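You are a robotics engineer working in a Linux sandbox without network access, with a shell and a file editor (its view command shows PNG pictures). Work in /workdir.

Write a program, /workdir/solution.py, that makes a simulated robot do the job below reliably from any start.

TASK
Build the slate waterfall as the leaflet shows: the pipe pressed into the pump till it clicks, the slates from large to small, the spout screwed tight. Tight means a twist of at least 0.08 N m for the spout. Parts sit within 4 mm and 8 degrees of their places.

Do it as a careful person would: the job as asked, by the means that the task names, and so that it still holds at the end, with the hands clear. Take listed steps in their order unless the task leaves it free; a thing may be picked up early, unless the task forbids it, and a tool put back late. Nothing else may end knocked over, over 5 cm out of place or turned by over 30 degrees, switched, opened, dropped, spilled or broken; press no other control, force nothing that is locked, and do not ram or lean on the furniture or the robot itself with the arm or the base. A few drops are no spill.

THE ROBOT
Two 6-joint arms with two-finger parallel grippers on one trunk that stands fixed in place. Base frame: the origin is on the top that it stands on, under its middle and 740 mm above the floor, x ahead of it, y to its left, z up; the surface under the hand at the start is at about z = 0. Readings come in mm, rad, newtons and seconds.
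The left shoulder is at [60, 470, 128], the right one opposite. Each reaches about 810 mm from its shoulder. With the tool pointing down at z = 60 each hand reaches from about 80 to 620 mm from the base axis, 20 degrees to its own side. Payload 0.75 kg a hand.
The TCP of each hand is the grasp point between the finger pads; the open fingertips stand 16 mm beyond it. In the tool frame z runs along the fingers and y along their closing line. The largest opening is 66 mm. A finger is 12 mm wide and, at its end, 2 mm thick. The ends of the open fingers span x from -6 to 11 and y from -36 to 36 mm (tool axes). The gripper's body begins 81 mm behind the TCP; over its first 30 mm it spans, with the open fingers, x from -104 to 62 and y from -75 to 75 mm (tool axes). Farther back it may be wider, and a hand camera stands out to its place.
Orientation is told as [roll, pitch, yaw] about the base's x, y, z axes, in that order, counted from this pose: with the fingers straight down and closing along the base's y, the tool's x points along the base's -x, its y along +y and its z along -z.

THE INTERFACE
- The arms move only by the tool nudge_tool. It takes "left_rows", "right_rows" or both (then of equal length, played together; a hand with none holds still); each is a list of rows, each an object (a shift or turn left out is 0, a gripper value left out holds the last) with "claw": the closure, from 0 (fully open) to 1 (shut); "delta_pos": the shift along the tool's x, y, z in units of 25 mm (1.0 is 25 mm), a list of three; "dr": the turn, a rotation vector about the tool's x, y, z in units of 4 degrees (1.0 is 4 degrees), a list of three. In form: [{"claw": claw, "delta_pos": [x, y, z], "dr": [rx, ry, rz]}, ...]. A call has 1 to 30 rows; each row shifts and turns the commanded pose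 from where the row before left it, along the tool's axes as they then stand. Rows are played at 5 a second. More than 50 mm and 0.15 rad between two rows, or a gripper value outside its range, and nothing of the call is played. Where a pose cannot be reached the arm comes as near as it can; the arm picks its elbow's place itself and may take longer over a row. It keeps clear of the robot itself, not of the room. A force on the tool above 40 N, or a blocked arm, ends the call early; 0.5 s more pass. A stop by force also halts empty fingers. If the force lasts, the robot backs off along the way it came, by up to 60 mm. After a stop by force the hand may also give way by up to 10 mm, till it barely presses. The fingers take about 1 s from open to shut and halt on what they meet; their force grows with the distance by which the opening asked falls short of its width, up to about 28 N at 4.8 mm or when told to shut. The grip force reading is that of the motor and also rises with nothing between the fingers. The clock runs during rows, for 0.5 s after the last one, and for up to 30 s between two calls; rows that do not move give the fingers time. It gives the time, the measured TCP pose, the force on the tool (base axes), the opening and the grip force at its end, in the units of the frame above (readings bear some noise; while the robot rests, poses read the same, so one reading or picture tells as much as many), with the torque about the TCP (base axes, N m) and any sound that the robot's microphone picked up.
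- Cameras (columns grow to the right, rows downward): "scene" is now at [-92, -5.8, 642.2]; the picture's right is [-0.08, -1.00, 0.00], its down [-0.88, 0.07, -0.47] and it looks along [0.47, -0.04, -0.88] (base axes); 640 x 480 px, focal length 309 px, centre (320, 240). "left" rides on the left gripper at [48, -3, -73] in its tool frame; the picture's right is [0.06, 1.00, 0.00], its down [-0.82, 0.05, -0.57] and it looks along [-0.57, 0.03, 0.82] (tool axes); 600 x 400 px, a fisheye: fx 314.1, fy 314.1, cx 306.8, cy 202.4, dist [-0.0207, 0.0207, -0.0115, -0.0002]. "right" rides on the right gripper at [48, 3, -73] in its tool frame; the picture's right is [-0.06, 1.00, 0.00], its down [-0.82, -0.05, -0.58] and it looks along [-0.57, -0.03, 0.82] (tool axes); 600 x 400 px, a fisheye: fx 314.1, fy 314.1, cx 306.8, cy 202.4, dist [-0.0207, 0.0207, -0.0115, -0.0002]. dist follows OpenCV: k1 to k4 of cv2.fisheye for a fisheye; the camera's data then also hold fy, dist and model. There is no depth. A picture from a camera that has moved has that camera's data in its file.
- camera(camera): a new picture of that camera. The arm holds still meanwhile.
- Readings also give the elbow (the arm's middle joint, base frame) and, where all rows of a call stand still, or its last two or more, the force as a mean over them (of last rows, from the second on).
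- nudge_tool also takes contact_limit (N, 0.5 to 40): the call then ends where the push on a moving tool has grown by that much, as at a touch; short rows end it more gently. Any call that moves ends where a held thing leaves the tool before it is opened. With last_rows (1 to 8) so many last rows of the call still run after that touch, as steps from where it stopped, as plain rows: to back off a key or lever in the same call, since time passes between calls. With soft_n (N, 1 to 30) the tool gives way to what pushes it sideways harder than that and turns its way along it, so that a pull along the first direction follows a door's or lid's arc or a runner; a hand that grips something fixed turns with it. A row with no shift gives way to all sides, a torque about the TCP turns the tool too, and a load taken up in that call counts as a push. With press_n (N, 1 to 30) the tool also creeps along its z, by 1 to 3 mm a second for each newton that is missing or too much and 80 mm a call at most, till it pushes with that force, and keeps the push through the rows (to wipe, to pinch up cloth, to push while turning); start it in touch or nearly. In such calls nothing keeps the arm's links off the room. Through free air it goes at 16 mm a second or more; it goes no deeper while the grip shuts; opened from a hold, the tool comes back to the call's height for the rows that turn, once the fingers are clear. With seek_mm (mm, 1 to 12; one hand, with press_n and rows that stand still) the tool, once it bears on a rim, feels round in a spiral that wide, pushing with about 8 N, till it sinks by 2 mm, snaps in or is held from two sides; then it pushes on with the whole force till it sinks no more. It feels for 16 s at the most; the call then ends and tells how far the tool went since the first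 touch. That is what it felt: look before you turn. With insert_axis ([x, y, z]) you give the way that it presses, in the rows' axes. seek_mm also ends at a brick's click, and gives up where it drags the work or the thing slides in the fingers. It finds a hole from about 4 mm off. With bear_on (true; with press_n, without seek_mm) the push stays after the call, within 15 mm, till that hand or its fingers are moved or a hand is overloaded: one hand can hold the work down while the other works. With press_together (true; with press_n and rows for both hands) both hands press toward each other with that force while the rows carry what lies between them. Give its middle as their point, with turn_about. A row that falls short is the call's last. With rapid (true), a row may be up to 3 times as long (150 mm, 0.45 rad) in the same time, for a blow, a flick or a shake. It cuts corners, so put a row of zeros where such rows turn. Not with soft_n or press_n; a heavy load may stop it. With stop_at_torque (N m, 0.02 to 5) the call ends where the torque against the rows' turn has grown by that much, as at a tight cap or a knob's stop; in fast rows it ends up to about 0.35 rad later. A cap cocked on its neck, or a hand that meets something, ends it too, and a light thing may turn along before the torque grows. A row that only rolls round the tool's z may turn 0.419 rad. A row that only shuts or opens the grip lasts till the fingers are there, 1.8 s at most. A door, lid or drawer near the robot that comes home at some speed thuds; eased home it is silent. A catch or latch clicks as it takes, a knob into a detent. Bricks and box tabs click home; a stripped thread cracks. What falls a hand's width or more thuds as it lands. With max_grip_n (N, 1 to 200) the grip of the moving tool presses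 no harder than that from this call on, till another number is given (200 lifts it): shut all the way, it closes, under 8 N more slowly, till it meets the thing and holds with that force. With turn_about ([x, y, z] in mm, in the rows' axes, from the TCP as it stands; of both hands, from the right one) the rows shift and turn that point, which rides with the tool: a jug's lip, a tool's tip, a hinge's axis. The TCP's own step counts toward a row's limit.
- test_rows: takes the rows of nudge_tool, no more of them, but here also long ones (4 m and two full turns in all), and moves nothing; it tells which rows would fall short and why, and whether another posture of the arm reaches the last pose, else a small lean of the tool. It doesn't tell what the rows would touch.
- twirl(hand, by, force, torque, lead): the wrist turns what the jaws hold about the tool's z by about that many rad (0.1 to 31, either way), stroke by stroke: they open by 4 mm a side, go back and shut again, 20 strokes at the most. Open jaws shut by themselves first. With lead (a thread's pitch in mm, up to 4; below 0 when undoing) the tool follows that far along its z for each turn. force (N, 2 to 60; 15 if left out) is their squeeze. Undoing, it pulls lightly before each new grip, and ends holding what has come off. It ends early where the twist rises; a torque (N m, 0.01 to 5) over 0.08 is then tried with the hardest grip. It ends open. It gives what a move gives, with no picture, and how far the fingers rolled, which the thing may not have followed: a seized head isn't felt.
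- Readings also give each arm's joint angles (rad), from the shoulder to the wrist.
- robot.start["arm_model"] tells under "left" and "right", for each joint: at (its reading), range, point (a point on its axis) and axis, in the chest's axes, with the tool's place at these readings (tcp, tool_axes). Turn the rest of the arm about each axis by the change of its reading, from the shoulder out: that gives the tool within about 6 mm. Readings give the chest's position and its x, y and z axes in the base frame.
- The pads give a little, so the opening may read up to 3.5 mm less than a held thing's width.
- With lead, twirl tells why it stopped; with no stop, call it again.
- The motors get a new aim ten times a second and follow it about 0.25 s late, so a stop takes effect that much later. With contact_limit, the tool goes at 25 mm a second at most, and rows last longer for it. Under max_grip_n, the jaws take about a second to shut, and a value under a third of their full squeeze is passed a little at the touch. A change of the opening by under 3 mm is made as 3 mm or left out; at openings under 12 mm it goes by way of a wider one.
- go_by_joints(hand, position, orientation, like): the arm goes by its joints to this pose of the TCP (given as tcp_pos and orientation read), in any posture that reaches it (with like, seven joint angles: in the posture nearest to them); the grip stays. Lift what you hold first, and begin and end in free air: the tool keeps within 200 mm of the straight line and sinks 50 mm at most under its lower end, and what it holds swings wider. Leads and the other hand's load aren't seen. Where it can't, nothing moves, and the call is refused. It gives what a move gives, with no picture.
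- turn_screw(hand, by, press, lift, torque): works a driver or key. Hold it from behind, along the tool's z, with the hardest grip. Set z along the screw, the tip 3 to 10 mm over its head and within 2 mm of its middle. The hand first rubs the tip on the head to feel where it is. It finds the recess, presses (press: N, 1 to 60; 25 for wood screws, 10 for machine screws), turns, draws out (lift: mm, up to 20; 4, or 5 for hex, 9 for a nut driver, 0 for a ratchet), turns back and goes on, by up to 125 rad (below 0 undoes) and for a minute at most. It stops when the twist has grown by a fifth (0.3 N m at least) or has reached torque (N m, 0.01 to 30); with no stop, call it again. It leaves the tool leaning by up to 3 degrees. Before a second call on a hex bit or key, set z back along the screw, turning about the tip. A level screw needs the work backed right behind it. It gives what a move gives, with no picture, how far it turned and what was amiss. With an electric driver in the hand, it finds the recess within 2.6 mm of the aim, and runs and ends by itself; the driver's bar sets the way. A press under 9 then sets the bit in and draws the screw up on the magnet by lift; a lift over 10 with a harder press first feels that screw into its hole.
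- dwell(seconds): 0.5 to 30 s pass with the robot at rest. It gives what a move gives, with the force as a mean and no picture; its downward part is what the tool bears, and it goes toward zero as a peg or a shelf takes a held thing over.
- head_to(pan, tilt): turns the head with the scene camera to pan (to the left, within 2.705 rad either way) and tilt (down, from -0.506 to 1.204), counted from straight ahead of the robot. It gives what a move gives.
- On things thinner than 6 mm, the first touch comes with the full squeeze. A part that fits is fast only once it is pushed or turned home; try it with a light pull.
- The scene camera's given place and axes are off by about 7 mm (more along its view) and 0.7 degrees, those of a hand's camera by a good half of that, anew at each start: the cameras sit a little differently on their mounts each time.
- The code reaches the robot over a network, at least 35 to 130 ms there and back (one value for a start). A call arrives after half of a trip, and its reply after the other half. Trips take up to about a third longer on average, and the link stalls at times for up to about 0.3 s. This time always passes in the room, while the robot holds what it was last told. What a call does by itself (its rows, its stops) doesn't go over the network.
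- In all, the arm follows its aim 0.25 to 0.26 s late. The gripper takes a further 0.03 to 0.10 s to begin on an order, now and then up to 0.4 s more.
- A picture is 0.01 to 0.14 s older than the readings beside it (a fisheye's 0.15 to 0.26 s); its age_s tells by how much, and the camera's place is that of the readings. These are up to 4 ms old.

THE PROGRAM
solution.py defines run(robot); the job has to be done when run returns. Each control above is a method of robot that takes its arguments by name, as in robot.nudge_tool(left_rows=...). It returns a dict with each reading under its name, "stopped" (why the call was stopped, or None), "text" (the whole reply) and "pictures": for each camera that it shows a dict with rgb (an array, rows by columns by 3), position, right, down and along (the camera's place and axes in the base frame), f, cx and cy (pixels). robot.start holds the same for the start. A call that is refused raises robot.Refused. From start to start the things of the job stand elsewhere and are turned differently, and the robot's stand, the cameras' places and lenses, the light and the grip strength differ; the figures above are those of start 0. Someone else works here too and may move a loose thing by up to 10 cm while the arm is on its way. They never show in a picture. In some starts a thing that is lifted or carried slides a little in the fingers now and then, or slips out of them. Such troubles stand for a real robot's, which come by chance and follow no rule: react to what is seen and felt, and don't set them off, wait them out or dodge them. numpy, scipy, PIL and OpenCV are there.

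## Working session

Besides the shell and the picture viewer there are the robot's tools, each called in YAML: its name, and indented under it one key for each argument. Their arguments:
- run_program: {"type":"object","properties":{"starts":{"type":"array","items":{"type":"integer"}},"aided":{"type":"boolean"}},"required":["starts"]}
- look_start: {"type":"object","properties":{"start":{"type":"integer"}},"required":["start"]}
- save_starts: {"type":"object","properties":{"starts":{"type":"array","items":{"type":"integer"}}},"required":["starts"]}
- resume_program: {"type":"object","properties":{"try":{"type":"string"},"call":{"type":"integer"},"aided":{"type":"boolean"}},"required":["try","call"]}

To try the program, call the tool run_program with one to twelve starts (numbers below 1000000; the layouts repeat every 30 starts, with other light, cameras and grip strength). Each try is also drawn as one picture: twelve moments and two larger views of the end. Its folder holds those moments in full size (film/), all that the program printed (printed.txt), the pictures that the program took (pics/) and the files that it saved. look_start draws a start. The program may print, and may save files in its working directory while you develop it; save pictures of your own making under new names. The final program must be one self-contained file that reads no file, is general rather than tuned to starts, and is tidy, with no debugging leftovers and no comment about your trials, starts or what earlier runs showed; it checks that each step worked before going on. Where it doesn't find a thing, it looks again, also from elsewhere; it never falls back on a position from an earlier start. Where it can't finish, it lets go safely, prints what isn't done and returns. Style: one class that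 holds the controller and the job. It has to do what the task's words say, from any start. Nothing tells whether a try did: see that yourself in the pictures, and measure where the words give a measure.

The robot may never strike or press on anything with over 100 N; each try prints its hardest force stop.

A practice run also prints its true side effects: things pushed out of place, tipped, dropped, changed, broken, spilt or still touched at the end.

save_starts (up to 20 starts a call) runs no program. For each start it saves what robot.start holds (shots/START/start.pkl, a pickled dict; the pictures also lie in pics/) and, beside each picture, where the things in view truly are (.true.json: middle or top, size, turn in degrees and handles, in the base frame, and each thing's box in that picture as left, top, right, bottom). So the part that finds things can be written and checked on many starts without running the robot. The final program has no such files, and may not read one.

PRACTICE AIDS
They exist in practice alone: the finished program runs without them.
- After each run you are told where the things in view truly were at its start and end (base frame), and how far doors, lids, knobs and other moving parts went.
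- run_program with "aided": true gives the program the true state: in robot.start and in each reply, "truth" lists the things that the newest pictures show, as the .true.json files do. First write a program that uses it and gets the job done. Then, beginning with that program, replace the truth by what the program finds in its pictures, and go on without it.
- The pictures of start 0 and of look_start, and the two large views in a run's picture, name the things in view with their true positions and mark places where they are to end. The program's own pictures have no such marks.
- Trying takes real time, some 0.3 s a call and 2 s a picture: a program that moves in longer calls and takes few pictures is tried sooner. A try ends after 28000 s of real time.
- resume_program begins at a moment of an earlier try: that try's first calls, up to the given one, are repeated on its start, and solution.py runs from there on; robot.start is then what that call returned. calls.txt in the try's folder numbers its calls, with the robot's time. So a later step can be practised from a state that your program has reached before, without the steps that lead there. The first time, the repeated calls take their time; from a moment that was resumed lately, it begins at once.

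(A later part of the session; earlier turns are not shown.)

run_program:
  starts: [305,308,309,310,311,312,313,314]
  aided: true

```text
start 305: the program ran to its end; ended at 1186 s after 1241 calls; force stops 0; side effects: fall pump is still touched; picture: runs/072_start305/film.png
truly, at the start (base frame, mm): waterfall basin middle [316.0, 134.0, 28.0], turned -85.0 degrees; cordless pump middle [453.0, 51.0, 17.0], turned -42.0 degrees; filter jacket middle [75.0, 139.0, 13.0], turned -122.0 degrees; basin deck middle [428.0, 460.0, 11.0], turned -104.0 degrees; largest slate middle [280.0, -186.0, 5.0], turned -66.0 degrees; spacer middle [621.0, -236.0, 7.0], turned -149.0 degrees; large slate middle [127.0, 44.0, 5.0], turned -172.0 degrees; spacer middle [447.0, -91.0, 7.0], turned 29.0 degrees; middle slate middle [400.0, -194.0, 5.0], turned -124.0 degrees; spacer middle [614.0, -349.0, 7.0], turned -157.0 degrees; small slate middle [68.0, -314.0, 5.0], turned 108.0 degrees; spacer middle [541.0, -209.0, 7.0], turned -17.0 degrees; smallest slate middle [372.0, -348.0, 5.0], turned -173.0 degrees; plant cup middle [198.0, -313.0, 33.0], turned 149.0 degrees; plant cup middle [443.0, -316.0, 33.0], turned 4.0 degrees; riser pipe middle [281.0, 443.0, 84.0], turned -92.0 degrees
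truly, at the end (base frame, mm): waterfall basin middle [316.0, 134.0, 28.0], turned -85.0 degrees; cordless pump middle [318.0, 133.0, 55.0], turned -86.0 degrees; filter jacket middle [75.0, 139.0, 13.0], turned -122.0 degrees; basin deck middle [428.0, 460.0, 11.0], turned -104.0 degrees; largest slate middle [280.0, -186.0, 5.0], turned -66.0 degrees; spacer middle [621.0, -236.0, 7.0], turned -149.0 degrees; large slate middle [127.0, 44.0, 5.0], turned -172.0 degrees; spacer middle [447.0, -91.0, 7.0], turned 29.0 degrees; middle slate middle [400.0, -194.0, 5.0], turned -124.0 degrees; spacer middle [614.0, -349.0, 7.0], turned -157.0 degrees; small slate middle [68.0, -314.0, 5.0], turned 108.0 degrees; spacer middle [541.0, -209.0, 7.0], turned -17.0 degrees; smallest slate middle [372.0, -348.0, 5.0], turned -173.0 degrees; plant cup middle [198.0, -313.0, 33.0], turned 149.0 degrees; plant cup middle [443.0, -316.0, 33.0], turned 4.0 degrees; riser pipe middle [281.0, 443.0, 84.0], turned -92.0 degrees
Abort('too many recoveries')
rec 6 tests 30 END t=1186 cpu=31 pics=66 mem=331

start 308: the program ran to its end; ended at 1803 s after 1550 calls; force stops 0; side effects: none; picture: runs/072_start308/film.png
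truly, at the start (base frame, mm): waterfall basin middle [324.0, -34.0, 28.0], turned -87.0 degrees; cordless pump middle [147.0, 123.0, 17.0], turned -41.0 degrees; filter jacket middle [460.0, 36.0, 13.0], turned -72.0 degrees; basin deck middle [345.0, 265.0, 11.0], turned -116.0 degrees; largest slate middle [248.0, -247.0, 5.0], turned -84.0 degrees; spacer middle [490.0, -537.0, 7.0], turned -50.0 degrees; large slate middle [27.0, -227.0, 5.0], turned 13.0 degrees; spacer middle [200.0, -90.0, 7.0], turned 16.0 degrees; middle slate middle [377.0, -300.0, 5.0], turned -103.0 degrees; spacer middle [537.0, -278.0, 7.0], turned 86.0 degrees; small slate middle [371.0, -468.0, 5.0], turned -96.0 degrees; spacer middle [336.0, -179.0, 7.0], turned -95.0 degrees; smallest slate middle [118.0, -327.0, 5.0], turned 47.0 degrees; plant cup middle [481.0, -417.0, 33.0], turned -144.0 degrees; plant cup middle [411.0, -212.0, 33.0], turned 83.0 degrees; riser pipe middle [177.0, 257.0, 84.0], turned -119.0 degrees
truly, at the end (base frame, mm): waterfall basin middle [325.0, -33.0, 28.0], turned -87.0 degrees; basin deck middle [325.0, -33.0, 57.0], turned -88.0 degrees; largest slate middle [325.0, -33.0, 72.0], turned -87.0 degrees; large slate middle [325.0, -33.0, 96.0], turned 152.0 degrees; spacer middle [325.0, -33.0, 84.0], turned 3.0 degrees; middle slate middle [326.0, -33.0, 120.0], turned -149.0 degrees; small slate middle [326.0, -33.0, 144.0], turned 112.0 degrees; smallest slate middle [325.0, -33.0, 168.0], turned -179.0 degrees; plant cup middle [276.0, 43.0, 56.0], turned -31.0 degrees; plant cup middle [374.0, -109.0, 56.0], turned 162.0 degrees; riser pipe middle [325.0, -33.0, 105.0], turned -107.0 degrees; spout middle [325.0, -33.0, 189.0], turned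 -170.0 degrees; wiper head middle [55.0, 635.0, 23.0], turned -90.0 degrees; rake head middle [105.0, 695.0, 22.0], turned -90.0 degrees; brush head middle [5.0, 695.0, 20.0], turned -90.0 degrees; cottage middle [250.0, -685.0, 26.0], turned -90.0 degrees
The waterfall is built.
rec 1 tests 237 END t=1803 cpu=69 pics=152 mem=333

start 309: the program ran to its end; ended at 2010 s after 1873 calls; force stops 0; side effects: none; picture: runs/072_start309/film.png
truly, at the start (base frame, mm): waterfall basin middle [299.0, 54.0, 28.0], turned -26.0 degrees; cordless pump middle [314.0, 298.0, 17.0], turned 110.0 degrees; filter jacket middle [190.0, 352.0, 13.0], turned -4.0 degrees; basin deck middle [391.0, 436.0, 11.0], turned -170.0 degrees; largest slate middle [301.0, -198.0, 5.0], turned 10.0 degrees; spacer middle [229.0, -118.0, 7.0], turned 6.0 degrees; large slate middle [422.0, -372.0, 5.0], turned -1.0 degrees; spacer middle [375.0, -124.0, 7.0], turned -144.0 degrees; middle slate middle [104.0, -268.0, 5.0], turned -70.0 degrees; spacer middle [219.0, -333.0, 7.0], turned 147.0 degrees; small slate middle [608.0, -290.0, 5.0], turned -106.0 degrees; spacer middle [290.0, -296.0, 7.0], turned 84.0 degrees; smallest slate middle [119.0, 73.0, 5.0], turned -81.0 degrees; plant cup middle [128.0, -46.0, 33.0], turned 96.0 degrees; plant cup middle [478.0, -293.0, 33.0], turned -46.0 degrees; riser pipe middle [214.0, 428.0, 84.0], turned -98.0 degrees
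truly, at the end (base frame, mm): waterfall basin middle [299.0, 54.0, 28.0], turned -26.0 degrees; basin deck middle [300.0, 54.0, 57.0], turned -26.0 degrees; largest slate middle [300.0, 54.0, 72.0], turned 153.0 degrees; large slate middle [300.0, 54.0, 96.0], turned 34.0 degrees; middle slate middle [300.0, 54.0, 120.0], turned 94.0 degrees; small slate middle [300.0, 54.0, 144.0], turned -6.0 degrees; smallest slate middle [300.0, 54.0, 168.0], turned -117.0 degrees; plant cup middle [390.0, 60.0, 56.0], turned -127.0 degrees; plant cup middle [211.0, 47.0, 56.0], turned -60.0 degrees; spout middle [299.0, 54.0, 189.0], turned -83.0 degrees; tamper head middle [105.0, 685.0, 21.0], turned -90.0 degrees; wiper head middle [5.0, 685.0, 23.0], turned -90.0 degrees; cottage middle [200.0, -635.0, 26.0], turned -90.0 degrees; rake head middle [55.0, 745.0, 22.0], turned -90.0 degrees; cottage roof middle [200.0, -540.0, 16.0], turned -90.0 degrees; brush head middle [-45.0, 745.0, 20.0], turned -90.0 degrees
The waterfall is built.
rec 1 tests 498 END t=2010 cpu=84 pics=165 mem=374

start 310: the program ran to its end; ended at 1837 s after 1382 calls; force stops 0; side effects: none; picture: runs/072_start310/film.png
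truly, at the start (base frame, mm): waterfall basin middle [300.0, 7.0, 28.0], turned -95.0 degrees; cordless pump middle [463.0, 42.0, 17.0], turned -125.0 degrees; filter jacket middle [189.0, 269.0, 13.0], turned -119.0 degrees; basin deck middle [351.0, 245.0, 11.0], turned 87.0 degrees; largest slate middle [263.0, -223.0, 5.0], turned -114.0 degrees; spacer middle [467.0, -69.0, 7.0], turned 158.0 degrees; large slate middle [436.0, -511.0, 5.0], turned 22.0 degrees; spacer middle [458.0, -268.0, 7.0], turned -43.0 degrees; middle slate middle [382.0, -196.0, 5.0], turned 118.0 degrees; spacer middle [471.0, -116.0, 7.0], turned 107.0 degrees; small slate middle [260.0, -360.0, 5.0], turned -28.0 degrees; spacer middle [148.0, -236.0, 7.0], turned 46.0 degrees; smallest slate middle [216.0, -453.0, 5.0], turned -113.0 degrees; plant cup middle [155.0, -130.0, 33.0], turned -171.0 degrees; plant cup middle [504.0, -424.0, 33.0], turned -85.0 degrees; riser pipe middle [187.0, 370.0, 84.0], turned -118.0 degrees
truly, at the end (base frame, mm): waterfall basin middle [300.0, 7.0, 28.0], turned -95.0 degrees; basin deck middle [300.0, 7.0, 57.0], turned 85.0 degrees; largest slate middle [300.0, 8.0, 72.0], turned -95.0 degrees; spacer middle [300.0, 8.0, 156.0], turned -161.0 degrees; large slate middle [300.0, 8.0, 96.0], turned -34.0 degrees; middle slate middle [300.0, 8.0, 120.0], turned 25.0 degrees; small slate middle [300.0, 8.0, 144.0], turned 105.0 degrees; smallest slate middle [300.0, 8.0, 168.0], turned -4.0 degrees; plant cup middle [340.0, -74.0, 56.0], turned -84.0 degrees; plant cup middle [262.0, 89.0, 56.0], turned 7.0 degrees; spout middle [300.0, 8.0, 189.0], turned 158.0 degrees; wiper head middle [55.0, 635.0, 23.0], turned -90.0 degrees; rake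 head middle [105.0, 695.0, 22.0], turned -90.0 degrees; brush head middle [5.0, 695.0, 20.0], turned -90.0 degrees; cottage middle [250.0, -685.0, 26.0], turned -90.0 degrees; cottage roof middle [250.0, -590.0, 16.0], turned -90.0 degrees
The waterfall is built.
rec 2 tests 64 END t=1837 cpu=66 pics=148 mem=321

start 311: the program ran to its end; ended at 2029 s after 1885 calls; force stops 0; side effects: none; picture: runs/072_start311/film.png
truly, at the start (base frame, mm): waterfall basin middle [310.0, 112.0, 28.0], turned -87.0 degrees; cordless pump middle [278.0, 278.0, 17.0], turned 105.0 degrees; filter jacket middle [151.0, 51.0, 13.0], turned -144.0 degrees; basin deck middle [400.0, 350.0, 11.0], turned -90.0 degrees; largest slate middle [291.0, -196.0, 5.0], turned 148.0 degrees; spacer middle [494.0, -168.0, 7.0], turned -71.0 degrees; large slate middle [415.0, -75.0, 5.0], turned -81.0 degrees; spacer middle [222.0, -365.0, 7.0], turned -172.0 degrees; middle slate middle [268.0, -83.0, 5.0], turned -172.0 degrees; spacer middle [451.0, 177.0, 7.0], turned 42.0 degrees; small slate middle [395.0, -421.0, 5.0], turned -65.0 degrees; spacer middle [510.0, -318.0, 7.0], turned -173.0 degrees; smallest slate middle [72.0, -298.0, 5.0], turned -104.0 degrees; plant cup middle [48.0, -102.0, 33.0], turned 123.0 degrees; plant cup middle [448.0, -330.0, 33.0], turned 75.0 degrees; riser pipe middle [156.0, 325.0, 84.0], turned -62.0 degrees
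truly, at the end (base frame, mm): waterfall basin middle [310.0, 112.0, 28.0], turned -87.0 degrees; basin deck middle [310.0, 112.0, 57.0], turned -87.0 degrees; largest slate middle [311.0, 113.0, 72.0], turned 92.0 degrees; large slate middle [311.0, 112.0, 96.0], turned -27.0 degrees; spacer middle [310.0, 113.0, 156.0], turned -19.0 degrees; middle slate middle [311.0, 112.0, 120.0], turned -148.0 degrees; small slate middle [310.0, 113.0, 144.0], turned 112.0 degrees; smallest slate middle [310.0, 113.0, 168.0], turned 1.0 degrees; plant cup middle [360.0, 37.0, 56.0], turned 21.0 degrees; plant cup middle [260.0, 188.0, 56.0], turned -42.0 degrees; spout middle [310.0, 112.0, 189.0], turned 92.0 degrees; wiper head middle [55.0, 735.0, 23.0], turned -90.0 degrees; cottage middle [250.0, -585.0, 26.0], turned -90.0 degrees; brush head middle [5.0, 795.0, 20.0], turned -90.0 degrees; fir trunk middle [335.0, -595.0, 34.0], turned -90.0 degrees; cottage roof middle [250.0, -490.0, 16.0], turned -90.0 degrees
The waterfall is built.
rec 2 tests 428 END t=2029 cpu=80 pics=181 mem=363

start 312: the program ran to its end; ended at 2025 s after 1581 calls; force stops 0; side effects: none; picture: runs/072_start312/film.png
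truly, at the start (base frame, mm): waterfall basin middle [305.0, -10.0, 28.0], turned -90.0 degrees; cordless pump middle [480.0, 368.0, 17.0], turned 65.0 degrees; filter jacket middle [179.0, 255.0, 13.0], turned 120.0 degrees; basin deck middle [362.0, 211.0, 11.0], turned 8.0 degrees; largest slate middle [146.0, -216.0, 5.0], turned 171.0 degrees; spacer middle [507.0, -375.0, 7.0], turned 74.0 degrees; large slate middle [127.0, 21.0, 5.0], turned -163.0 degrees; spacer middle [306.0, -525.0, 7.0], turned -111.0 degrees; middle slate middle [447.0, -75.0, 5.0], turned -15.0 degrees; spacer middle [361.0, -425.0, 7.0], turned 51.0 degrees; small slate middle [447.0, -196.0, 5.0], turned -11.0 degrees; spacer middle [510.0, -268.0, 7.0], turned 59.0 degrees; smallest slate middle [275.0, -454.0, 5.0], turned 136.0 degrees; plant cup middle [164.0, -311.0, 33.0], turned -69.0 degrees; plant cup middle [412.0, -315.0, 33.0], turned -12.0 degrees; riser pipe middle [283.0, 354.0, 84.0], turned -68.0 degrees
truly, at the end (base frame, mm): waterfall basin middle [305.0, -10.0, 28.0], turned -90.0 degrees; basin deck middle [305.0, -9.0, 57.0], turned 90.0 degrees; largest slate middle [306.0, -10.0, 72.0], turned -87.0 degrees; spacer middle [306.0, -10.0, 132.0], turned 122.0 degrees; large slate middle [306.0, -10.0, 96.0], turned -29.0 degrees; spacer middle [305.0, -10.0, 108.0], turned 55.0 degrees; middle slate middle [306.0, -10.0, 120.0], turned 31.0 degrees; small slate middle [306.0, -10.0, 144.0], turned 112.0 degrees; smallest slate middle [306.0, -10.0, 168.0], turned -179.0 degrees; plant cup middle [259.0, 69.0, 56.0], turned -124.0 degrees; plant cup middle [351.0, -87.0, 56.0], turned 95.0 degrees; riser pipe middle [305.0, -10.0, 105.0], turned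 -69.0 degrees; spout middle [305.0, -10.0, 189.0], turned -51.0 degrees; wiper head middle [55.0, 635.0, 23.0], turned -90.0 degrees; spade head middle [205.0, 695.0, 26.0], turned -90.0 degrees; brush head middle [5.0, 695.0, 20.0], turned -90.0 degrees
The waterfall is built.
rec 2 tests 139 END t=2024 cpu=86 pics=186 mem=343

start 313: the program ran to its end; ended at 1936 s after 1966 calls; force stops 0; side effects: none; picture: runs/072_start313/film.png
truly, at the start (base frame, mm): waterfall basin middle [206.0, 77.0, 28.0], turned 19.0 degrees; cordless pump middle [265.0, 468.0, 17.0], turned 177.0 degrees; filter jacket middle [472.0, 198.0, 13.0], turned 91.0 degrees; basin deck middle [443.0, 486.0, 11.0], turned 68.0 degrees; largest slate middle [304.0, -213.0, 5.0], turned 14.0 degrees; spacer middle [235.0, -329.0, 7.0], turned -175.0 degrees; large slate middle [449.0, -169.0, 5.0], turned -120.0 degrees; spacer middle [184.0, -406.0, 7.0], turned 24.0 degrees; middle slate middle [431.0, -44.0, 5.0], turned -76.0 degrees; spacer middle [223.0, -132.0, 7.0], turned 177.0 degrees; small slate middle [487.0, -417.0, 5.0], turned 88.0 degrees; spacer middle [548.0, -221.0, 7.0], turned 0.0 degrees; smallest slate middle [411.0, -378.0, 5.0], turned -92.0 degrees; plant cup middle [508.0, -321.0, 33.0], turned 175.0 degrees; plant cup middle [361.0, -308.0, 33.0], turned 123.0 degrees; riser pipe middle [254.0, 324.0, 84.0], turned -76.0 degrees
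truly, at the end (base frame, mm): waterfall basin middle [206.0, 77.0, 28.0], turned 19.0 degrees; basin deck middle [207.0, 77.0, 57.0], turned -161.0 degrees; largest slate middle [207.0, 77.0, 72.0], turned 19.0 degrees; large slate middle [207.0, 77.0, 96.0], turned -101.0 degrees; middle slate middle [207.0, 76.0, 120.0], turned -42.0 degrees; small slate middle [207.0, 76.0, 144.0], turned 39.0 degrees; smallest slate middle [207.0, 76.0, 168.0], turned 107.0 degrees; plant cup middle [148.0, 8.0, 56.0], turned -136.0 degrees; plant cup middle [267.0, 146.0, 56.0], turned -113.0 degrees; spout middle [207.0, 77.0, 189.0], turned -15.0 degrees; wiper head middle [55.0, 735.0, 23.0], turned -90.0 degrees; rake head middle [105.0, 795.0, 22.0], turned -90.0 degrees; cottage middle [250.0, -585.0, 26.0], turned -90.0 degrees; brush head middle [5.0, 795.0, 20.0], turned -90.0 degrees; fir trunk middle [335.0, -595.0, 34.0], turned -90.0 degrees; cottage roof middle [250.0, -490.0, 16.0], turned -90.0 degrees
The waterfall is built.
rec 2 tests 609 END t=1936 cpu=76 pics=159 mem=353

start 314: the program ran to its end; ended at 1908 s after 1684 calls; force stops 0; side effects: none; picture: runs/072_start314/film.png
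truly, at the start (base frame, mm): waterfall basin middle [320.0, 2.0, 28.0], turned -88.0 degrees; cordless pump middle [110.0, 305.0, 17.0], turned -79.0 degrees; filter jacket middle [126.0, 189.0, 13.0], turned -139.0 degrees; basin deck middle [418.0, 365.0, 11.0], turned 29.0 degrees; largest slate middle [127.0, -101.0, 5.0], turned -67.0 degrees; spacer middle [458.0, -87.0, 7.0], turned 44.0 degrees; large slate middle [397.0, -237.0, 5.0], turned -98.0 degrees; spacer middle [327.0, -312.0, 7.0], turned -91.0 degrees; middle slate middle [318.0, -190.0, 5.0], turned -95.0 degrees; spacer middle [178.0, -225.0, 7.0], turned -35.0 degrees; small slate middle [526.0, -391.0, 5.0], turned 47.0 degrees; spacer middle [445.0, -134.0, 7.0], turned 98.0 degrees; smallest slate middle [258.0, -288.0, 5.0], turned 98.0 degrees; plant cup middle [85.0, -260.0, 33.0], turned 70.0 degrees; plant cup middle [247.0, -408.0, 33.0], turned 127.0 degrees; riser pipe middle [231.0, 300.0, 84.0], turned -103.0 degrees
truly, at the end (base frame, mm): waterfall basin middle [320.0, 2.0, 28.0], turned -88.0 degrees; basin deck middle [321.0, 2.0, 57.0], turned -88.0 degrees; largest slate middle [321.0, 2.0, 72.0], turned -87.0 degrees; large slate middle [321.0, 2.0, 96.0], turned -27.0 degrees; spacer middle [321.0, 2.0, 156.0], turned -12.0 degrees; middle slate middle [321.0, 2.0, 120.0], turned -147.0 degrees; small slate middle [321.0, 2.0, 144.0], turned 113.0 degrees; smallest slate middle [320.0, 3.0, 168.0], turned 0.0 degrees; plant cup middle [273.0, 78.0, 56.0], turned -49.0 degrees; plant cup middle [370.0, -74.0, 56.0], turned 145.0 degrees; spout middle [320.0, 2.0, 189.0], turned 83.0 degrees; wiper head middle [55.0, 635.0, 23.0], turned -90.0 degrees; rake head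 middle [105.0, 695.0, 22.0], turned -90.0 degrees; brush head middle [5.0, 695.0, 20.0], turned -90.0 degrees; cottage middle [250.0, -685.0, 26.0], turned -90.0 degrees; cottage roof middle [250.0, -590.0, 16.0], turned -90.0 degrees
the cup isn't seen in its place
rec 1 tests 304 END t=1908 cpu=69 pics=154 mem=354
```

```bash
cd /workdir; cut -c1-330 runs/072_start305/log.txt | head -70
```

```text
  20 survey -> leaflets [array([537.4, 108.4]), array([ 533.7, -799.5]), array([ 368.6, 1025.4])] jacket(86,135)0.97 largest(290,-188)0.96 large(136,46)0.95 small(76,-318)0.94 smallest(379,-347)0.94 middle(412,-197)0.93 deck(442,456)0.92 pump(464,52)0.89 pipe(294,444)0.84 cup(451,-316)0.71 cup(204,-311)0.65 spout(408,-92)0.63 sp
  96 calibrated left [0.33, 0.25, 0.39, 0.43, 0.37, 0.48, 0.37, 0.39, 0.38] [ 0.2 -0.2 -0.  -0.1  0.1  2.5] [-2.4 -3.3 -1.1]
 106 inspect -> left basin (316.7 134.8 0.0 y95.2 t0.0) true waterfall basin [316.0, 134.0, 28.0] y-85
 120 confirm -> True left pipe (281.4 442.2 5.0 y-0.0 t0.3) 1.74 #57 true riser pipe [281.0, 443.0, 84.0] y-92
 120 install ======== pump
 128 confirm -> True left pump (453.4 51.0 0.0 y138.5 t0.0) 1.93 #59 true cordless pump [453.0, 51.0, 17.0] y-42
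 128 pick pump left lean 10 w 32 cost 2.2 from (453.4 51.0 0.0 y-41.5 t0.0) to (316.7 134.8 6.0 y-84.8 t0.0)
 135 closely pump joint #60 0.96 alone #62 0.93  moved [-0.3  0.  -1.1] [ 0.   0.  -0.2]
 142 steps 59:-0.9,0.4,-0.4|2 49:-0.3,0.1,-0.1|2 41:-0.3,0.1,-0.6|2 34:-0.3,0.5,-0.2|2 28:-0.1,0.1,-2.3|1 23:-0.3,1.1,-1.6|2 19:-0.7,0.9,-1.1|1
 147 REPLY nudge_tool stopped in row 9 (left hand): the held thing left the tool; the commanded pose is now the measured one []
 147 TROUBLE in pick the left arm was stopped: stopped in row 9 (left hand): the held thing left the tool; the commanded pose is now the measured one
 147 recover 
 154 install ======== pump
 157 confirm -> True left pump (441.9 15.7 0.0 y12.1 t0.0) 1.72 #66 true cordless pump [442.0, 13.0, 16.0] y-168
 157 pick pump left lean 10 w 40 cost 4.5 from (441.9 15.7 0.0 y-167.9 t0.0) to (316.7 134.8 6.0 y-84.8 t0.0)
 164 closely pump joint #67 0.58 alone #69 0.57  moved [0.2 0.  0.1] [0.  0.  0.3]
 171 steps 60:0.4,0.1,1.0|1 50:0.3,-0.5,-2.3|1 42:0.4,0.3,2.6|1 35:0.1,0.4,-2.7|2 29:0.9,0.7,-0.1|2 24:-0.1,0.3,-0.7|2 20:-0.7,0.1,-0.3|2
 177 check_hold -> #93 sup 0.70 moved [ 0.7  2.2 -2. ] [ 1.3 -0.2 -0.4] at (439.5 14.7 96.0 y-168.0 t1.0) w39.5
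 177 pick -> width 39.5
 177 place left
 184 check_hold -> #94 sup 0.70 moved [ 0. -0. -0.] [-0. -0. -0.] at (315.3 135.1 97.7 y-85.0 t0.4) w39.5
 187 check_hold -> #95 sup 0.70 moved [ 0. -0. -0.] [ 0. -0.  0.] at (316.2 134.9 40.4 y-84.5 t0.4) w39.5
 187 fit#96 check_guide basin sup 0.96 seen 0.21 n45 moved [-0.2 -0.4  0. ] [ 0.   0.  -0.1]
 187 fit#97 check_guide basin sup 0.96 seen 0.21 n45 moved [-0. -0. -0.] [ 0.   0.  -0.1]
 191 lower -> 36:0.0,0.3,-1.4|2 30:-0.4,0.6,-0.8|1 25:-1.0,0.4,-0.7|1 21:0.8,0.4,-0.8|1 18:-0.4,-0.0,0.4|1
 264 enter -> False after 93 steps: 13:-0.3,1.1,-0.7|1 9:0.5,-0.6,1.8|5 15:0.3,0.8,-0.8|-3 12:-0.4,-0.2,0.6|1 8:-0.9,-0.2,1.5|4 15:-0.5,0.4,-1.1|-1 12:0.5,-0.1,0.3|1 8:0.3,-0.7,2.6|5 16:0.4,0.5,1.5|-2 13:-1.0,0.6,-0.1|0 9:-0.9,0.6,2.1|5 16:0.0,-1.8,0.8|-4 13:0.7,-0.7,0.7|2 9:1.0,-0.8,1.7|8
 264 insert -> False rel (1.8 -1.4 4.3 y-0.1 t0.2)
 269 check_hold -> #98 sup 0.70 moved [-0. -0. -0.] [0. 0. 0.] at (315.8 134.4 41.0 y-84.8 t0.3) w39.5
 269 fit#99 check_guide basin sup 0.96 seen 0.21 n45 moved [-0.2  0.  -0. ] [ 0.  0. -0.]
 269 fit#100 check_guide basin sup 0.96 seen 0.21 n45 moved [-0.  0.  0.] [0. 0. 0.]
 273 lower -> 36:-0.5,0.7,-0.2|0 30:-1.0,0.3,-0.5|1 25:-0.3,0.2,-0.2|0 21:-0.5,0.3,-0.4|2 18:0.2,-0.6,-0.2|1
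 346 enter -> False after 94 steps: 13:-0.0,0.4,-0.2|0 9:0.3,0.3,1.9|6 15:-1.3,-0.1,-0.1|-2 12:0.2,0.1,-0.1|1 8:0.5,0.8,1.9|8 15:1.7,-0.4,-1.7|-1 12:1.6,-1.2,1.4|-2 8:0.6,-0.7,2.1|7 15:0.4,-1.2,-0.3|-3 12:0.3,0.5,-0.1|2 8:0.5,0.2,2.0|8 15:0.3,0.2,1.3|-4 12:0.8,-0.4,0.1|1 8:0.5,-0.6,1.9|6
 346 insert -> False rel (1.5 -1.9 4.3 y0.1 t0.5)
 352 check_hold -> #101 sup 0.70 moved [-0.  0.  0.] [ 0. -0.  0.] at (316.6 134.2 42.0 y-84.6 t0.1) w39.5
 352 fit#102 check_guide basin sup 0.96 seen 0.22 n48 moved [-0.1 -0.2 -0. ] [ 0.  0. -0.]
 352 fit#103 check_guide basin sup 0.96 seen 0.22 n47 moved [ 0. -0. -0.] [ 0.  0. -0.]
 356 lower -> 36:0.7,0.0,-2.1|0 30:0.4,0.6,-1.0|1 25:0.1,0.7,-0.0|1 21:-0.0,-0.3,0.2|1 18:-0.0,-0.4,0.3|2
 430 enter -> False after 96 steps: 9:0.8,-0.3,2.1|6 16:0.0,-0.1,-0.9|-2 13:0.1,-0.8,-0.3|2 9:-0.5,-0.1,1.1|4 6:-0.1,-0.6,3.5|9 15:-1.0,0.1,-1.4|-1 12:-0.7,-0.1,-0.8|1 8:-0.1,-0.9,2.7|6 15:1.6,-0.7,-0.0|-2 12:-0.1,1.2,-1.2|1 8:0.3,0.0,2.1|4 15:-0.8,-0.1,1.0|-3 12:1.6,0.1,0.4|-1 8:1.9,-0.6,2.1|7
 430 insert -> False rel (1.6 -0.6 4.5 y0.2 t0.1)
 433 TROUBLE in place the pump doesn't go into its place
 433 recover 
 437 put_down (125.0 250.0 0.0 y-135.0 t0.0)
 443 check_hold -> #104 sup 0.70 moved [-0.  0.  0.] [ 0.  0. -0.] at (123.6 250.0 99.0 y-135.0 t0.2) w39.5
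 449 lower -> CONTACT 20:-0.3,-0.2,-1.4|0 12:-0.3,-0.1,-0.9|1 6:0.5,0.7,0.4|0 2:0.0,0.7,-0.7|2 -1:-0.8,0.6,-0.5|2 -4:0.7,-1.2,2.2|15
 453 install ======== pump
 458 confirm -> True left pump (125.4 249.2 0.0 y-134.6 t0.0) 1.54 #107 true cordless pump [125.0, 249.0, 16.0] y-135
 470 inspect -> left basin (316.9 134.6 -0.0 y95.0 t0.0) true waterfall basin [316.0, 134.0, 28.0] y-85
 470 pick pump left lean 18 w 32 cost 2.3 from (125.4 249.2 0.0 y-134.6 t0.0) to (317.2 134.4 6.0 y-85.1 t0.0)
 477 closely pump joint #114 0.74 alone #115 0.70  moved [-0.9 -0.7 -0.7] [ 0.   0.  -0.6]
 484 steps 60:0.5,1.3,1.1|2 50:-0.6,0.7,1.1|2 42:-0.5,0.6,0.4|1 35:-0.1,-0.5,-0.6|2 29:0.2,-0.4,-0.7|2 24:0.1,0.6,-0.8|2 20:0.1,0.2,-0.8|2
 490 check_hold -> #139 sup 0.70 moved [-1.1 -0.9  0.1] [-0.1  0.6 -0.4] at (125.2 252.5 99.9 y-136.0 t0.8) w33.4
 490 pick -> width 33.4
 490 place left
 496 check_hold -> #162 sup 0.70 moved [ 0. -0.  0.] [-0.  0.  0.] at (317.5 135.0 98.1 y-84.8 t0.5) w33.4
 499 check_hold -> #163 sup 0.70 moved [0. 0. 0.] [ 0. -0. -0.] at (316.8 135.8 40.1 y-85.0 t0.3) w33.4
 499 fit#164 check_guide basin sup 0.97 seen 0.26 n57 moved [0.5 0.2 0.3] [ 0.  0. -0.]
 499 fit#165 check_guide basin sup 0.97 seen 0.26 n56 moved [0.2 0.  0. ] [ 0.  0. -0.]
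 503 lower -> 36:-0.8,1.1,-1.5|2 30:-0.9,1.2,-1.0|2 25:-0.5,0.3,-0.4|2 21:0.2,0.5,-1.1|2 18:-0.7,0.1,-0.6|2
 574 enter -> False after 91 steps: 13:-0.9,0.5,0.0|0 9:0.4,-1.1,2.2|4 16:2.5,0.5,1.5|-2 13:0.6,0.0,-0.1|2 9:0.7,-1.0,2.2|4 16:-0.2,-0.7,1.2|-4 13:-0.5,0.1,0.0|2 9:0.1,-0.9,2.1|5 17:-1.7,-0.5,1.0|-4 14:0.1,-0.7,0.5|1 10:0.6,-0.3,2.2|3 17:-1.0,1.0,-0.9|-2 14:0.0,-0.2,-1.0|-0 10:0.5,-1.5,1.7|3
 574 insert -> False rel (-0.8 -0.5 5.4 y0.3 t0.3)
 580 check_hold -> #188 sup 0.70 moved [0. 0. 0.] [0. 0. 0.] at (316.7 136.3 42.5 y-85.0 t0.2) w33.4
 580 fit#189 check_guide basin sup 0.93 seen 0.26 n57 moved [-0.1  0.  -0.1] [0. 0. 0.]
 580 fit#190 check_guide basin sup 0.93 seen 0.26 n57 moved [-0. -0. -0.] [0. 0. 0.]
 584 lower -> 36:-1.0,1.7,-0.9|2 30:-0.7,1.3,-0.7|0 25:0.1,0.7,-1.3|2 21:-0.7,-0.3,-1.3|1 18:0.7,0.6,-0.5|2
 654 enter -> False after 90 steps: 13:0.6,1.4,0.7|2 9:0.7,0.3,2.0|5 16:0.6,-0.8,1.9|-2 13:-0.4,-0.4,0.5|0 9:-0.3,-0.7,1.8|4 16:1.1,0.2,2.1|-4 13:0.1,0.1,0.1|1 9:0.3,-0.6,2.1|5 16:-0.3,1.4,0.2|-4 13:0.7,-1.5,2.2|0 9:0.7,-2.3,5.9|10 20:-0.0,0.9,-1.0|-2 16:-0.7,0.7,-0.9|0 12:0.1,-1.0,2.6|8
 654 insert -> False rel (-1.4 -0.9 9.1 y-0.1 t0.4)
 659 check_hold -> #195 sup 0.70 moved [-0.6  0.1 -3.5] [-0.2  1.   0.5] at (316.7 137.3 38.0 y-84.7 t1.4) w33.4
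 659 fit#196 check_guide basin sup 0.97 seen 0.26 n57 moved [ 0. -0.  0.] [ 0.  0. -0.]
 659 fit#197 check_guide basin sup 0.97 seen 0.26 n57 moved [ 0.  0. -0.] [ 0.  0. -0.]
 664 lower -> 36:1.0,2.1,-1.7|-2 30:-0.2,0.7,-1.1|0 25:-0.5,0.1,-1.3|2 21:-0.1,-1.2,-0.3|1 18:-0.4,0.1,-1.0|2
```

```bash
cd /workdir; W=150 ./st 072_start308 072_start309 072_start310 072_start311 072_start312 072_start313 072_start314 | grep -v "^pump:"
```

```text
## 072_start308 The waterfall is built. rec 1 tests 237 END t=1803 cpu=69 pics=152 mem=333 
 289 put_down (150.0 0.0 0.0 y-135.0 t0.0)
 494 REPLY  None ['heard: snap']
 577 ease_in -> True(328.9 -33.7 46.1 y93.8 t0.2)
## 072_start309 The waterfall is built. rec 1 tests 498 END t=2010 cpu=84 pics=165 mem=374 
 352 REPLY  None ['heard: snap']
 446 ease_in -> True(301.9 48.7 45.3 y153.5 t0.2)
 751 put_down (125.0 -100.0 0.0 y45.0 t0.0)
1300 put_down (100.0 -150.0 0.0 y90.0 t0.0)
## 072_start310 The waterfall is built. rec 2 tests 64 END t=1837 cpu=66 pics=148 mem=321 
 348 REPLY  None ['heard: snap']
 392 REPLY  stopped in row 6 (left hand): the held thing left the tool []
 392 TROUBLE in pick the left arm was stopped: stopped in row 6 (left hand): the held thing left the tool
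 472 ease_in -> True(304.8 3.6 45.6 y84.7 t0.4)
1248 confirm -> False left spacer (498.4 525.6 0.0 y0.0 t0.0) 0.49 #666
## 072_start311 The waterfall is built. rec 2 tests 428 END t=2029 cpu=80 pics=181 mem=363 
 188 TROUBLE in pick the jacket isn't where it was
 197 confirm -> False left jacket (146.6 50.9 0.0 y35.9 t0.0) 1.98 #83
 370 REPLY  None ['heard: snap']
 453 ease_in -> True(306.1 111.0 44.7 y93.1 t0.4)
 616 confirm -> False right cup (288.2 -610.9 0.0 y0.0 t0.0) 0.46 #351
 638 confirm -> False right cup (315.4 -603.9 0.0 y0.0 t0.0) 0.47 #352
1035 put_down (150.0 0.0 0.0 y90.0 t0.0)
1514 put_down (150.0 0.0 0.0 y90.0 t0.0)
## 072_start312 The waterfall is built. rec 2 tests 139 END t=2024 cpu=86 pics=186 mem=343 
 401 REPLY  None ['heard: snap']
 750 confirm -> False left spacer (639.1 559.4 0.0 y0.0 t0.0) 0.57 #401
 754 confirm -> False left spacer (551.9 558.6 0.0 y0.0 t0.0) 0.54 #402
 759 confirm -> False left spacer (619.3 548.9 0.0 y0.0 t0.0) 0.53 #403
 765 confirm -> False left spacer (533.2 549.3 0.0 y0.0 t0.0) 0.48 #404
 788 confirm -> False left spacer (552.4 558.9 0.0 y0.0 t0.0) 0.56 #405
 972 confirm -> False left spacer (533.4 549.1 0.0 y0.0 t0.0) 0.48 #511
 994 confirm -> False left spacer (638.7 559.3 0.0 y0.0 t0.0) 0.61 #512
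 999 confirm -> False left spacer (605.6 550.8 0.0 y0.0 t0.0) 0.55 #513
1174 confirm -> False left spacer (684.5 562.0 0.0 y0.0 t0.0) 0.54 #620
1196 confirm -> False left spacer (671.1 547.8 0.0 y0.0 t0.0) 0.50 #621
1241 confirm -> False right spacer (417.9 -386.6 0.0 y0.0 t0.0) 0.54 #622 true spout [418.0, -386.0, 15.0] y-139
1380 confirm -> False left spacer (488.0 558.9 0.0 y0.0 t0.0) 0.56 #700
1400 confirm -> False left spacer (488.5 559.0 0.0 y0.0 t0.0) 0.52 #701
1404 confirm -> False left spacer (569.5 541.5 0.0 y0.0 t0.0) 0.46 #702
1409 confirm -> False left spacer (166.9 548.6 0.0 y0.0 t0.0) 0.45 #703
1628 REPLY  stopped in row 8 (right hand): the held thing left the tool []
1628 TROUBLE in pick the right arm was stopped: stopped in row 8 (right hand): the held thing left the tool
## 072_start313 The waterfall is built. rec 2 tests 609 END t=1936 cpu=76 pics=159 mem=353 
 349 REPLY  None ['heard: snap']
 440 ease_in -> True(201.9 75.5 46.0 y-161.4 t0.3)
 520 confirm -> False right cup (347.7 -624.1 0.0 y0.0 t0.0) 0.65 #263
 640 put_down (100.0 -125.0 0.0 y90.0 t0.0)
 708 TROUBLE in pick the cup isn't where it was
 732 confirm -> False right cup (100.3 -123.3 0.0 y89.8 t0.0) 1.95 #380
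## 072_start314 the cup isn't seen in its place rec 1 tests 304 END t=1908 cpu=69 pics=154 mem=354 
 349 REPLY  None ['heard: snap']
 696 review -> FAULT isn't seen in its place
 877 put_down (150.0 0.0 0.0 y45.0 t0.0)
1862 review -> FAULT sits off its place
```

```bash
cd /workdir/dev; cat raw.py; cat ov.py; python3 ov.py 072_start305 59 62 66 69 107 115; cat ../src/d_find.py
```

```text
from ov import *
# raw.py RUN n...: whole pictures of these fits
F,I=load(sys.argv[1]); ims=[]
for a in sys.argv[2:]:
    f=F[int(a)]; v=f['views'][-1]; im=cv2.imdecode(I[v[0]],1)[:,:,::-1]
    im=np.ascontiguousarray(im[::-1,::-1]); cv2.putText(im,'%s t%d'%(a,f['t']),(4,14),0,.5,(0,255,255)); ims.append(im)
mont(ims,min(3,len(ims)),'/workdir/view/a.png')
from lib import *
def load(run):
    return pickle.load(open(glob.glob(f'/workdir/runs/{run}*/fits.pkl')[0],'rb'))
def mkview(I,v):
    idx,hand,pose,lens,uv,agree,free=v; rgb=blur(cv2.imdecode(I[idx],1).astype(np.float32),0.7)
    return Record(lens=lens,pose=pose,rgb=rgb,tones=tones(rgb),free=np.unpackbits(free).reshape(rgb.shape[:2]).astype(np.float32),hand=hand,fields={})
def tile(I,f,v,size=420,full=False,pose=None):
    V=mkview(I,v); sh=SHAPES[f['kind']]; pose=f['pose'] if pose is None else pose; e=visible_edges(V,sh,pose).uv
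    e=e[(e[:,0]>0)&(e[:,0]<600)&(e[:,1]>0)&(e[:,1]<400)]
    c,r=((300,200),300) if full or not len(e) else ((e.max(0)+e.min(0))/2,max(np.ptp(e,axis=0).max()/2+15,40))
    sc=size/2/r; im=cv2.resize(np.uint8(255*np.clip(V.rgb[:,:,::-1]/255,0,1)**.75*(0.7+0.3*V.free[...,None])),None,fx=sc,fy=sc,interpolation=cv2.INTER_CUBIC)
    P=lambda p:(int(((p[0]+.5)*sc-.5)*16),int(((p[1]+.5)*sc-.5)*16))
    for p in e: cv2.circle(im,P(p),14,(0,0,255),-1,cv2.LINE_AA,4)
    for p,a in zip(v[4],v[5]):
        if a>.3: cv2.circle(im,P(p),12,(0,255,0),-1,cv2.LINE_AA,4)
    im=cv2.copyMakeBorder(im,size,size,size,size,cv2.BORDER_CONSTANT); im=cv2.getRectSubPix(im,(size,size),(float(c[0]*sc+size),float(c[1]*sc+size)))
    im=np.ascontiguousarray(im[::-1,::-1]) if V.lens.dist is not None else im
    cv2.putText(im,f"{f['n']} {f['who']} {f['kind']} {f['support']:.2f}",(4,14),0,.45,(0,255,255)); return im
if __name__=='__main__':
    ims=[]
    for a in sys.argv[1:]:
        if '_' in a: F,I=load(a); continue
        n=int(a.rstrip('f')); f=F[n]; f['n']=n
        ims+=[tile(I,f,v,full=a.endswith('f')) for v in f['views']]
    mont(ims,min(len(ims),4 if len(ims)>6 else 3),'/workdir/view/a.png')
# ---------------------------------------------------------------- finding parts on the table

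TABLE = np.array([(-20.0, -660.0), (700.0, 780.0)])
MOST_CANDIDATES = 8


def table_grid(spacing, corners=TABLE):
    steps = [np.arange(low, high, spacing) for low, high in np.transpose(corners)]
    return level(np.stack(np.meshgrid(*steps), -1).reshape(-1, 2), 0)


def beside_table(view):
    """The picture's tones less those of the bare table."""
    uv = pixels(view, table_grid(8, [(-40, -600), (650, 650)]))
    seen = sample(view.tones, uv)[sample(view.free, uv) > 0.99]
    tan = seen[(seen[:, 1] > 0.05) & (seen[:, 2] < -0.03)]
    return view.tones - np.float32(np.median(tan, 0) if len(tan) > 20 else (4.8, 0.2, -0.3))


def likeness(contrast, shape):
    """For each pixel, how well (0 to 1) it has the shape's colour."""
    best = np.zeros(contrast.shape[:2], np.float32)
    for colour in shape.colours:
        strength = float(norm(colour))
        along = contrast[..., 1:] @ colour / strength ** 2
        across = contrast[..., 1:] @ (colour[::-1] * np.float32([1, -1])) / strength
        hue = np.exp(-(across / (0.04 + 0.22 * strength * np.clip(along, 0.5, 1.5))) ** 2)
        best = np.maximum(best, np.clip(np.minimum(2 * along - 0.4, 5 - 2 * along), 0, 1) * hue)
    return best * ((contrast[..., 0] > shape.shade[0]) & (contrast[..., 0] < shape.shade[1]))


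def colour_share(view, alike, points):
    """The mean likeness over the unhidden points (the last axis but one); little in view counts against it."""
    uv = pixels(view, points)
    shown = sample(view.free, uv)
    return (sample(alike, uv) * shown).sum(-1) / np.maximum(shown.sum(-1), 0.5 * shown.shape[-1])


def slide_spread(shape):
    return [4, 4, 0, 0, 0, 0 if shape.round else 0.08]


def detect(view, kind, corners):
    """Places where a part of this kind may stand, each with a score of its colour and its edges."""
    shape, base = SHAPES[kind], upright(0, 0, 5 if kind == "pipe" else 0)
    alike = likeness(beside_table(view), shape)
    spacing = np.clip(shape.size[1] / 5, 4, 16)
    grid = table_grid(spacing, corners)
    yaws = np.radians([-8, 0, 8] if kind == "leaflet" else
                      np.arange(0, 360 / shape.symmetry, min(15, 60 * shape.size[1] / shape.size[0])))
    grid = grid[sample(cv2.dilate(blur(alike * view.free, 1), np.ones((9, 9))),
                       pixels(view, grid[:, None] + turn(2, yaws) @ shape.patch[0])).max(1) > 0.15]
    response = np.array([colour_share(view, alike, grid[:, None] + apply(upright(0, 0, 0, yaw), shape.patch)) -
                         colour_share(view, alike, grid[:, None] + apply(upright(0, 0, 0, yaw), shape.fringe)) * 0.6
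                         for yaw in yaws])
    best, found = response.max(0, initial=0), []
    while len(found) < MOST_CANDIDATES and best.max(initial=0) > 0.2:
        at = best.argmax()
        best[norm(grid - grid[at]) < max(0.6 * shape.size[1], 20)] = 0
        pose = upright(*grid[at], yaws[response[:, at].argmax()]) @ base
        found.append(locate(view, kind, pose, 6 + 1.5 * spacing, 180 if kind in FALLEN else 12, alike))
    return sorted(found, key=lambda thing: -thing.score)


def locate(view, kind, pose, reach, swivel, alike, screens=()):
    """The best fit of a part within `reach` mm and `swivel` degrees of a pose, with its score.
    Of the pipe, the stand is looked for first, and then the lean that the pipe has in it."""
    shape, backing = SHAPES[kind], 0.9 if kind in FALLEN else 1.0
    if kind == "pipe":
        stand = locate(view, "stand", upright(*pose[:2, 3]), reach + 16, 44,
                       likeness(beside_table(view), SHAPES["stand"]))
        pose, backing = upright(*stand.pose[:2, 3], 5), 0.4 + 0.6 * stand.support
        result, leaning = (fit([view], shape, start, [0.8, 0.8, 0, 0.01, 0.01, 0], screens=screens)
                           for start in (pose, search(view, shape, pose, 11, alike=alike, motion="lean")))
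        result = leaning if leaning.support > result.support + 0.1 else result
    else:
        swivel = min(swivel, 176 / shape.symmetry)
        turns = (0,) if shape.round else np.radians(np.arange(-swivel, swivel + 1, 4))
        start = search(view, shape, pose, reach, turns, alike)
        result = fit([view], shape, start, slide_spread(shape), screens=screens)
    return Record(kind=kind, pose=result.pose, support=result.support, score=backing * rate(view, kind, result, alike))


def rate(view, kind, result, alike):
    """How well (0 to 1) a fitted part agrees with the picture in edges and colour.
    From close by, clear edges are enough, since a glare may hide the colour."""
    shape = SHAPES[kind]
    colour = colour_share(view, alike, apply(result.pose, shape.patch))
    colour -= 0.5 * colour_share(view, alike, apply(result.pose, shape.fringe))
    edges = result.support * min(1, 0.5 + result.seen * 0.7) * (1.2 if shape.leafy and view.hand else 1)
    if view.hand and result.support * result.seen > 0.75:
        return edges
    return edges * np.clip((0.6 if view.hand else 0.35) + colour, 0, 1)


def gather(views, kind, corners=TABLE):
    """Candidates from several views, each scored by all of the views that show its place."""
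    found = [(view, hint) for view in views for hint in detect(view, kind, corners)]
    hints = []
    for _, hint in sorted(found, key=lambda pair: -pair[1].score):
        if all(apart(hint, other) > 20 for other in hints):
            scores = [max([other.score for source, other in found if source is view and apart(hint, other) <= 20],
                          default=0.2) for view in views if sample(view.free, pixels(view, hint.pose[:3, 3])) > 0.99]
            hints.append(Record(kind=kind, pose=hint.pose, score=(hint.score + np.mean(scores or [0.2])) / 2))
    return hints


def apart(thing, other):
    return norm(thing.pose[:2, 3] - other.pose[:2, 3])


def overlap(thing, other):
    """Whether the middle of one thing lies within, or right at, the other."""
    return any((np.abs(apply(inverse(a.pose), b.pose[:3, 3])[:2]) < np.array(SHAPES[a.kind].size[:2]) / 2 + 5).all()
               for a, b in ((thing, other), (other, thing)))


def clutter(view):
    """For each pixel, how unlike (0 to 1) the bare table round it is, in the light or in a shadow."""
    contrast = beside_table(view)
    for _ in range(4):
        unlike = np.maximum(norm(contrast[..., 1:]) / 0.09 - 1, np.abs(contrast[..., 0] + 0.25) / 0.15 - 3.3)
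        bare = np.dstack([view.free * (unlike < 0.5)] * 3)
        contrast = contrast - blur(contrast * bare, 20) / (blur(bare, 20) + 0.1)
    return np.clip(np.maximum(unlike, 5 * norm(edge_field(view, 1.0)) - 2.5), 0, 1) * view.free
```

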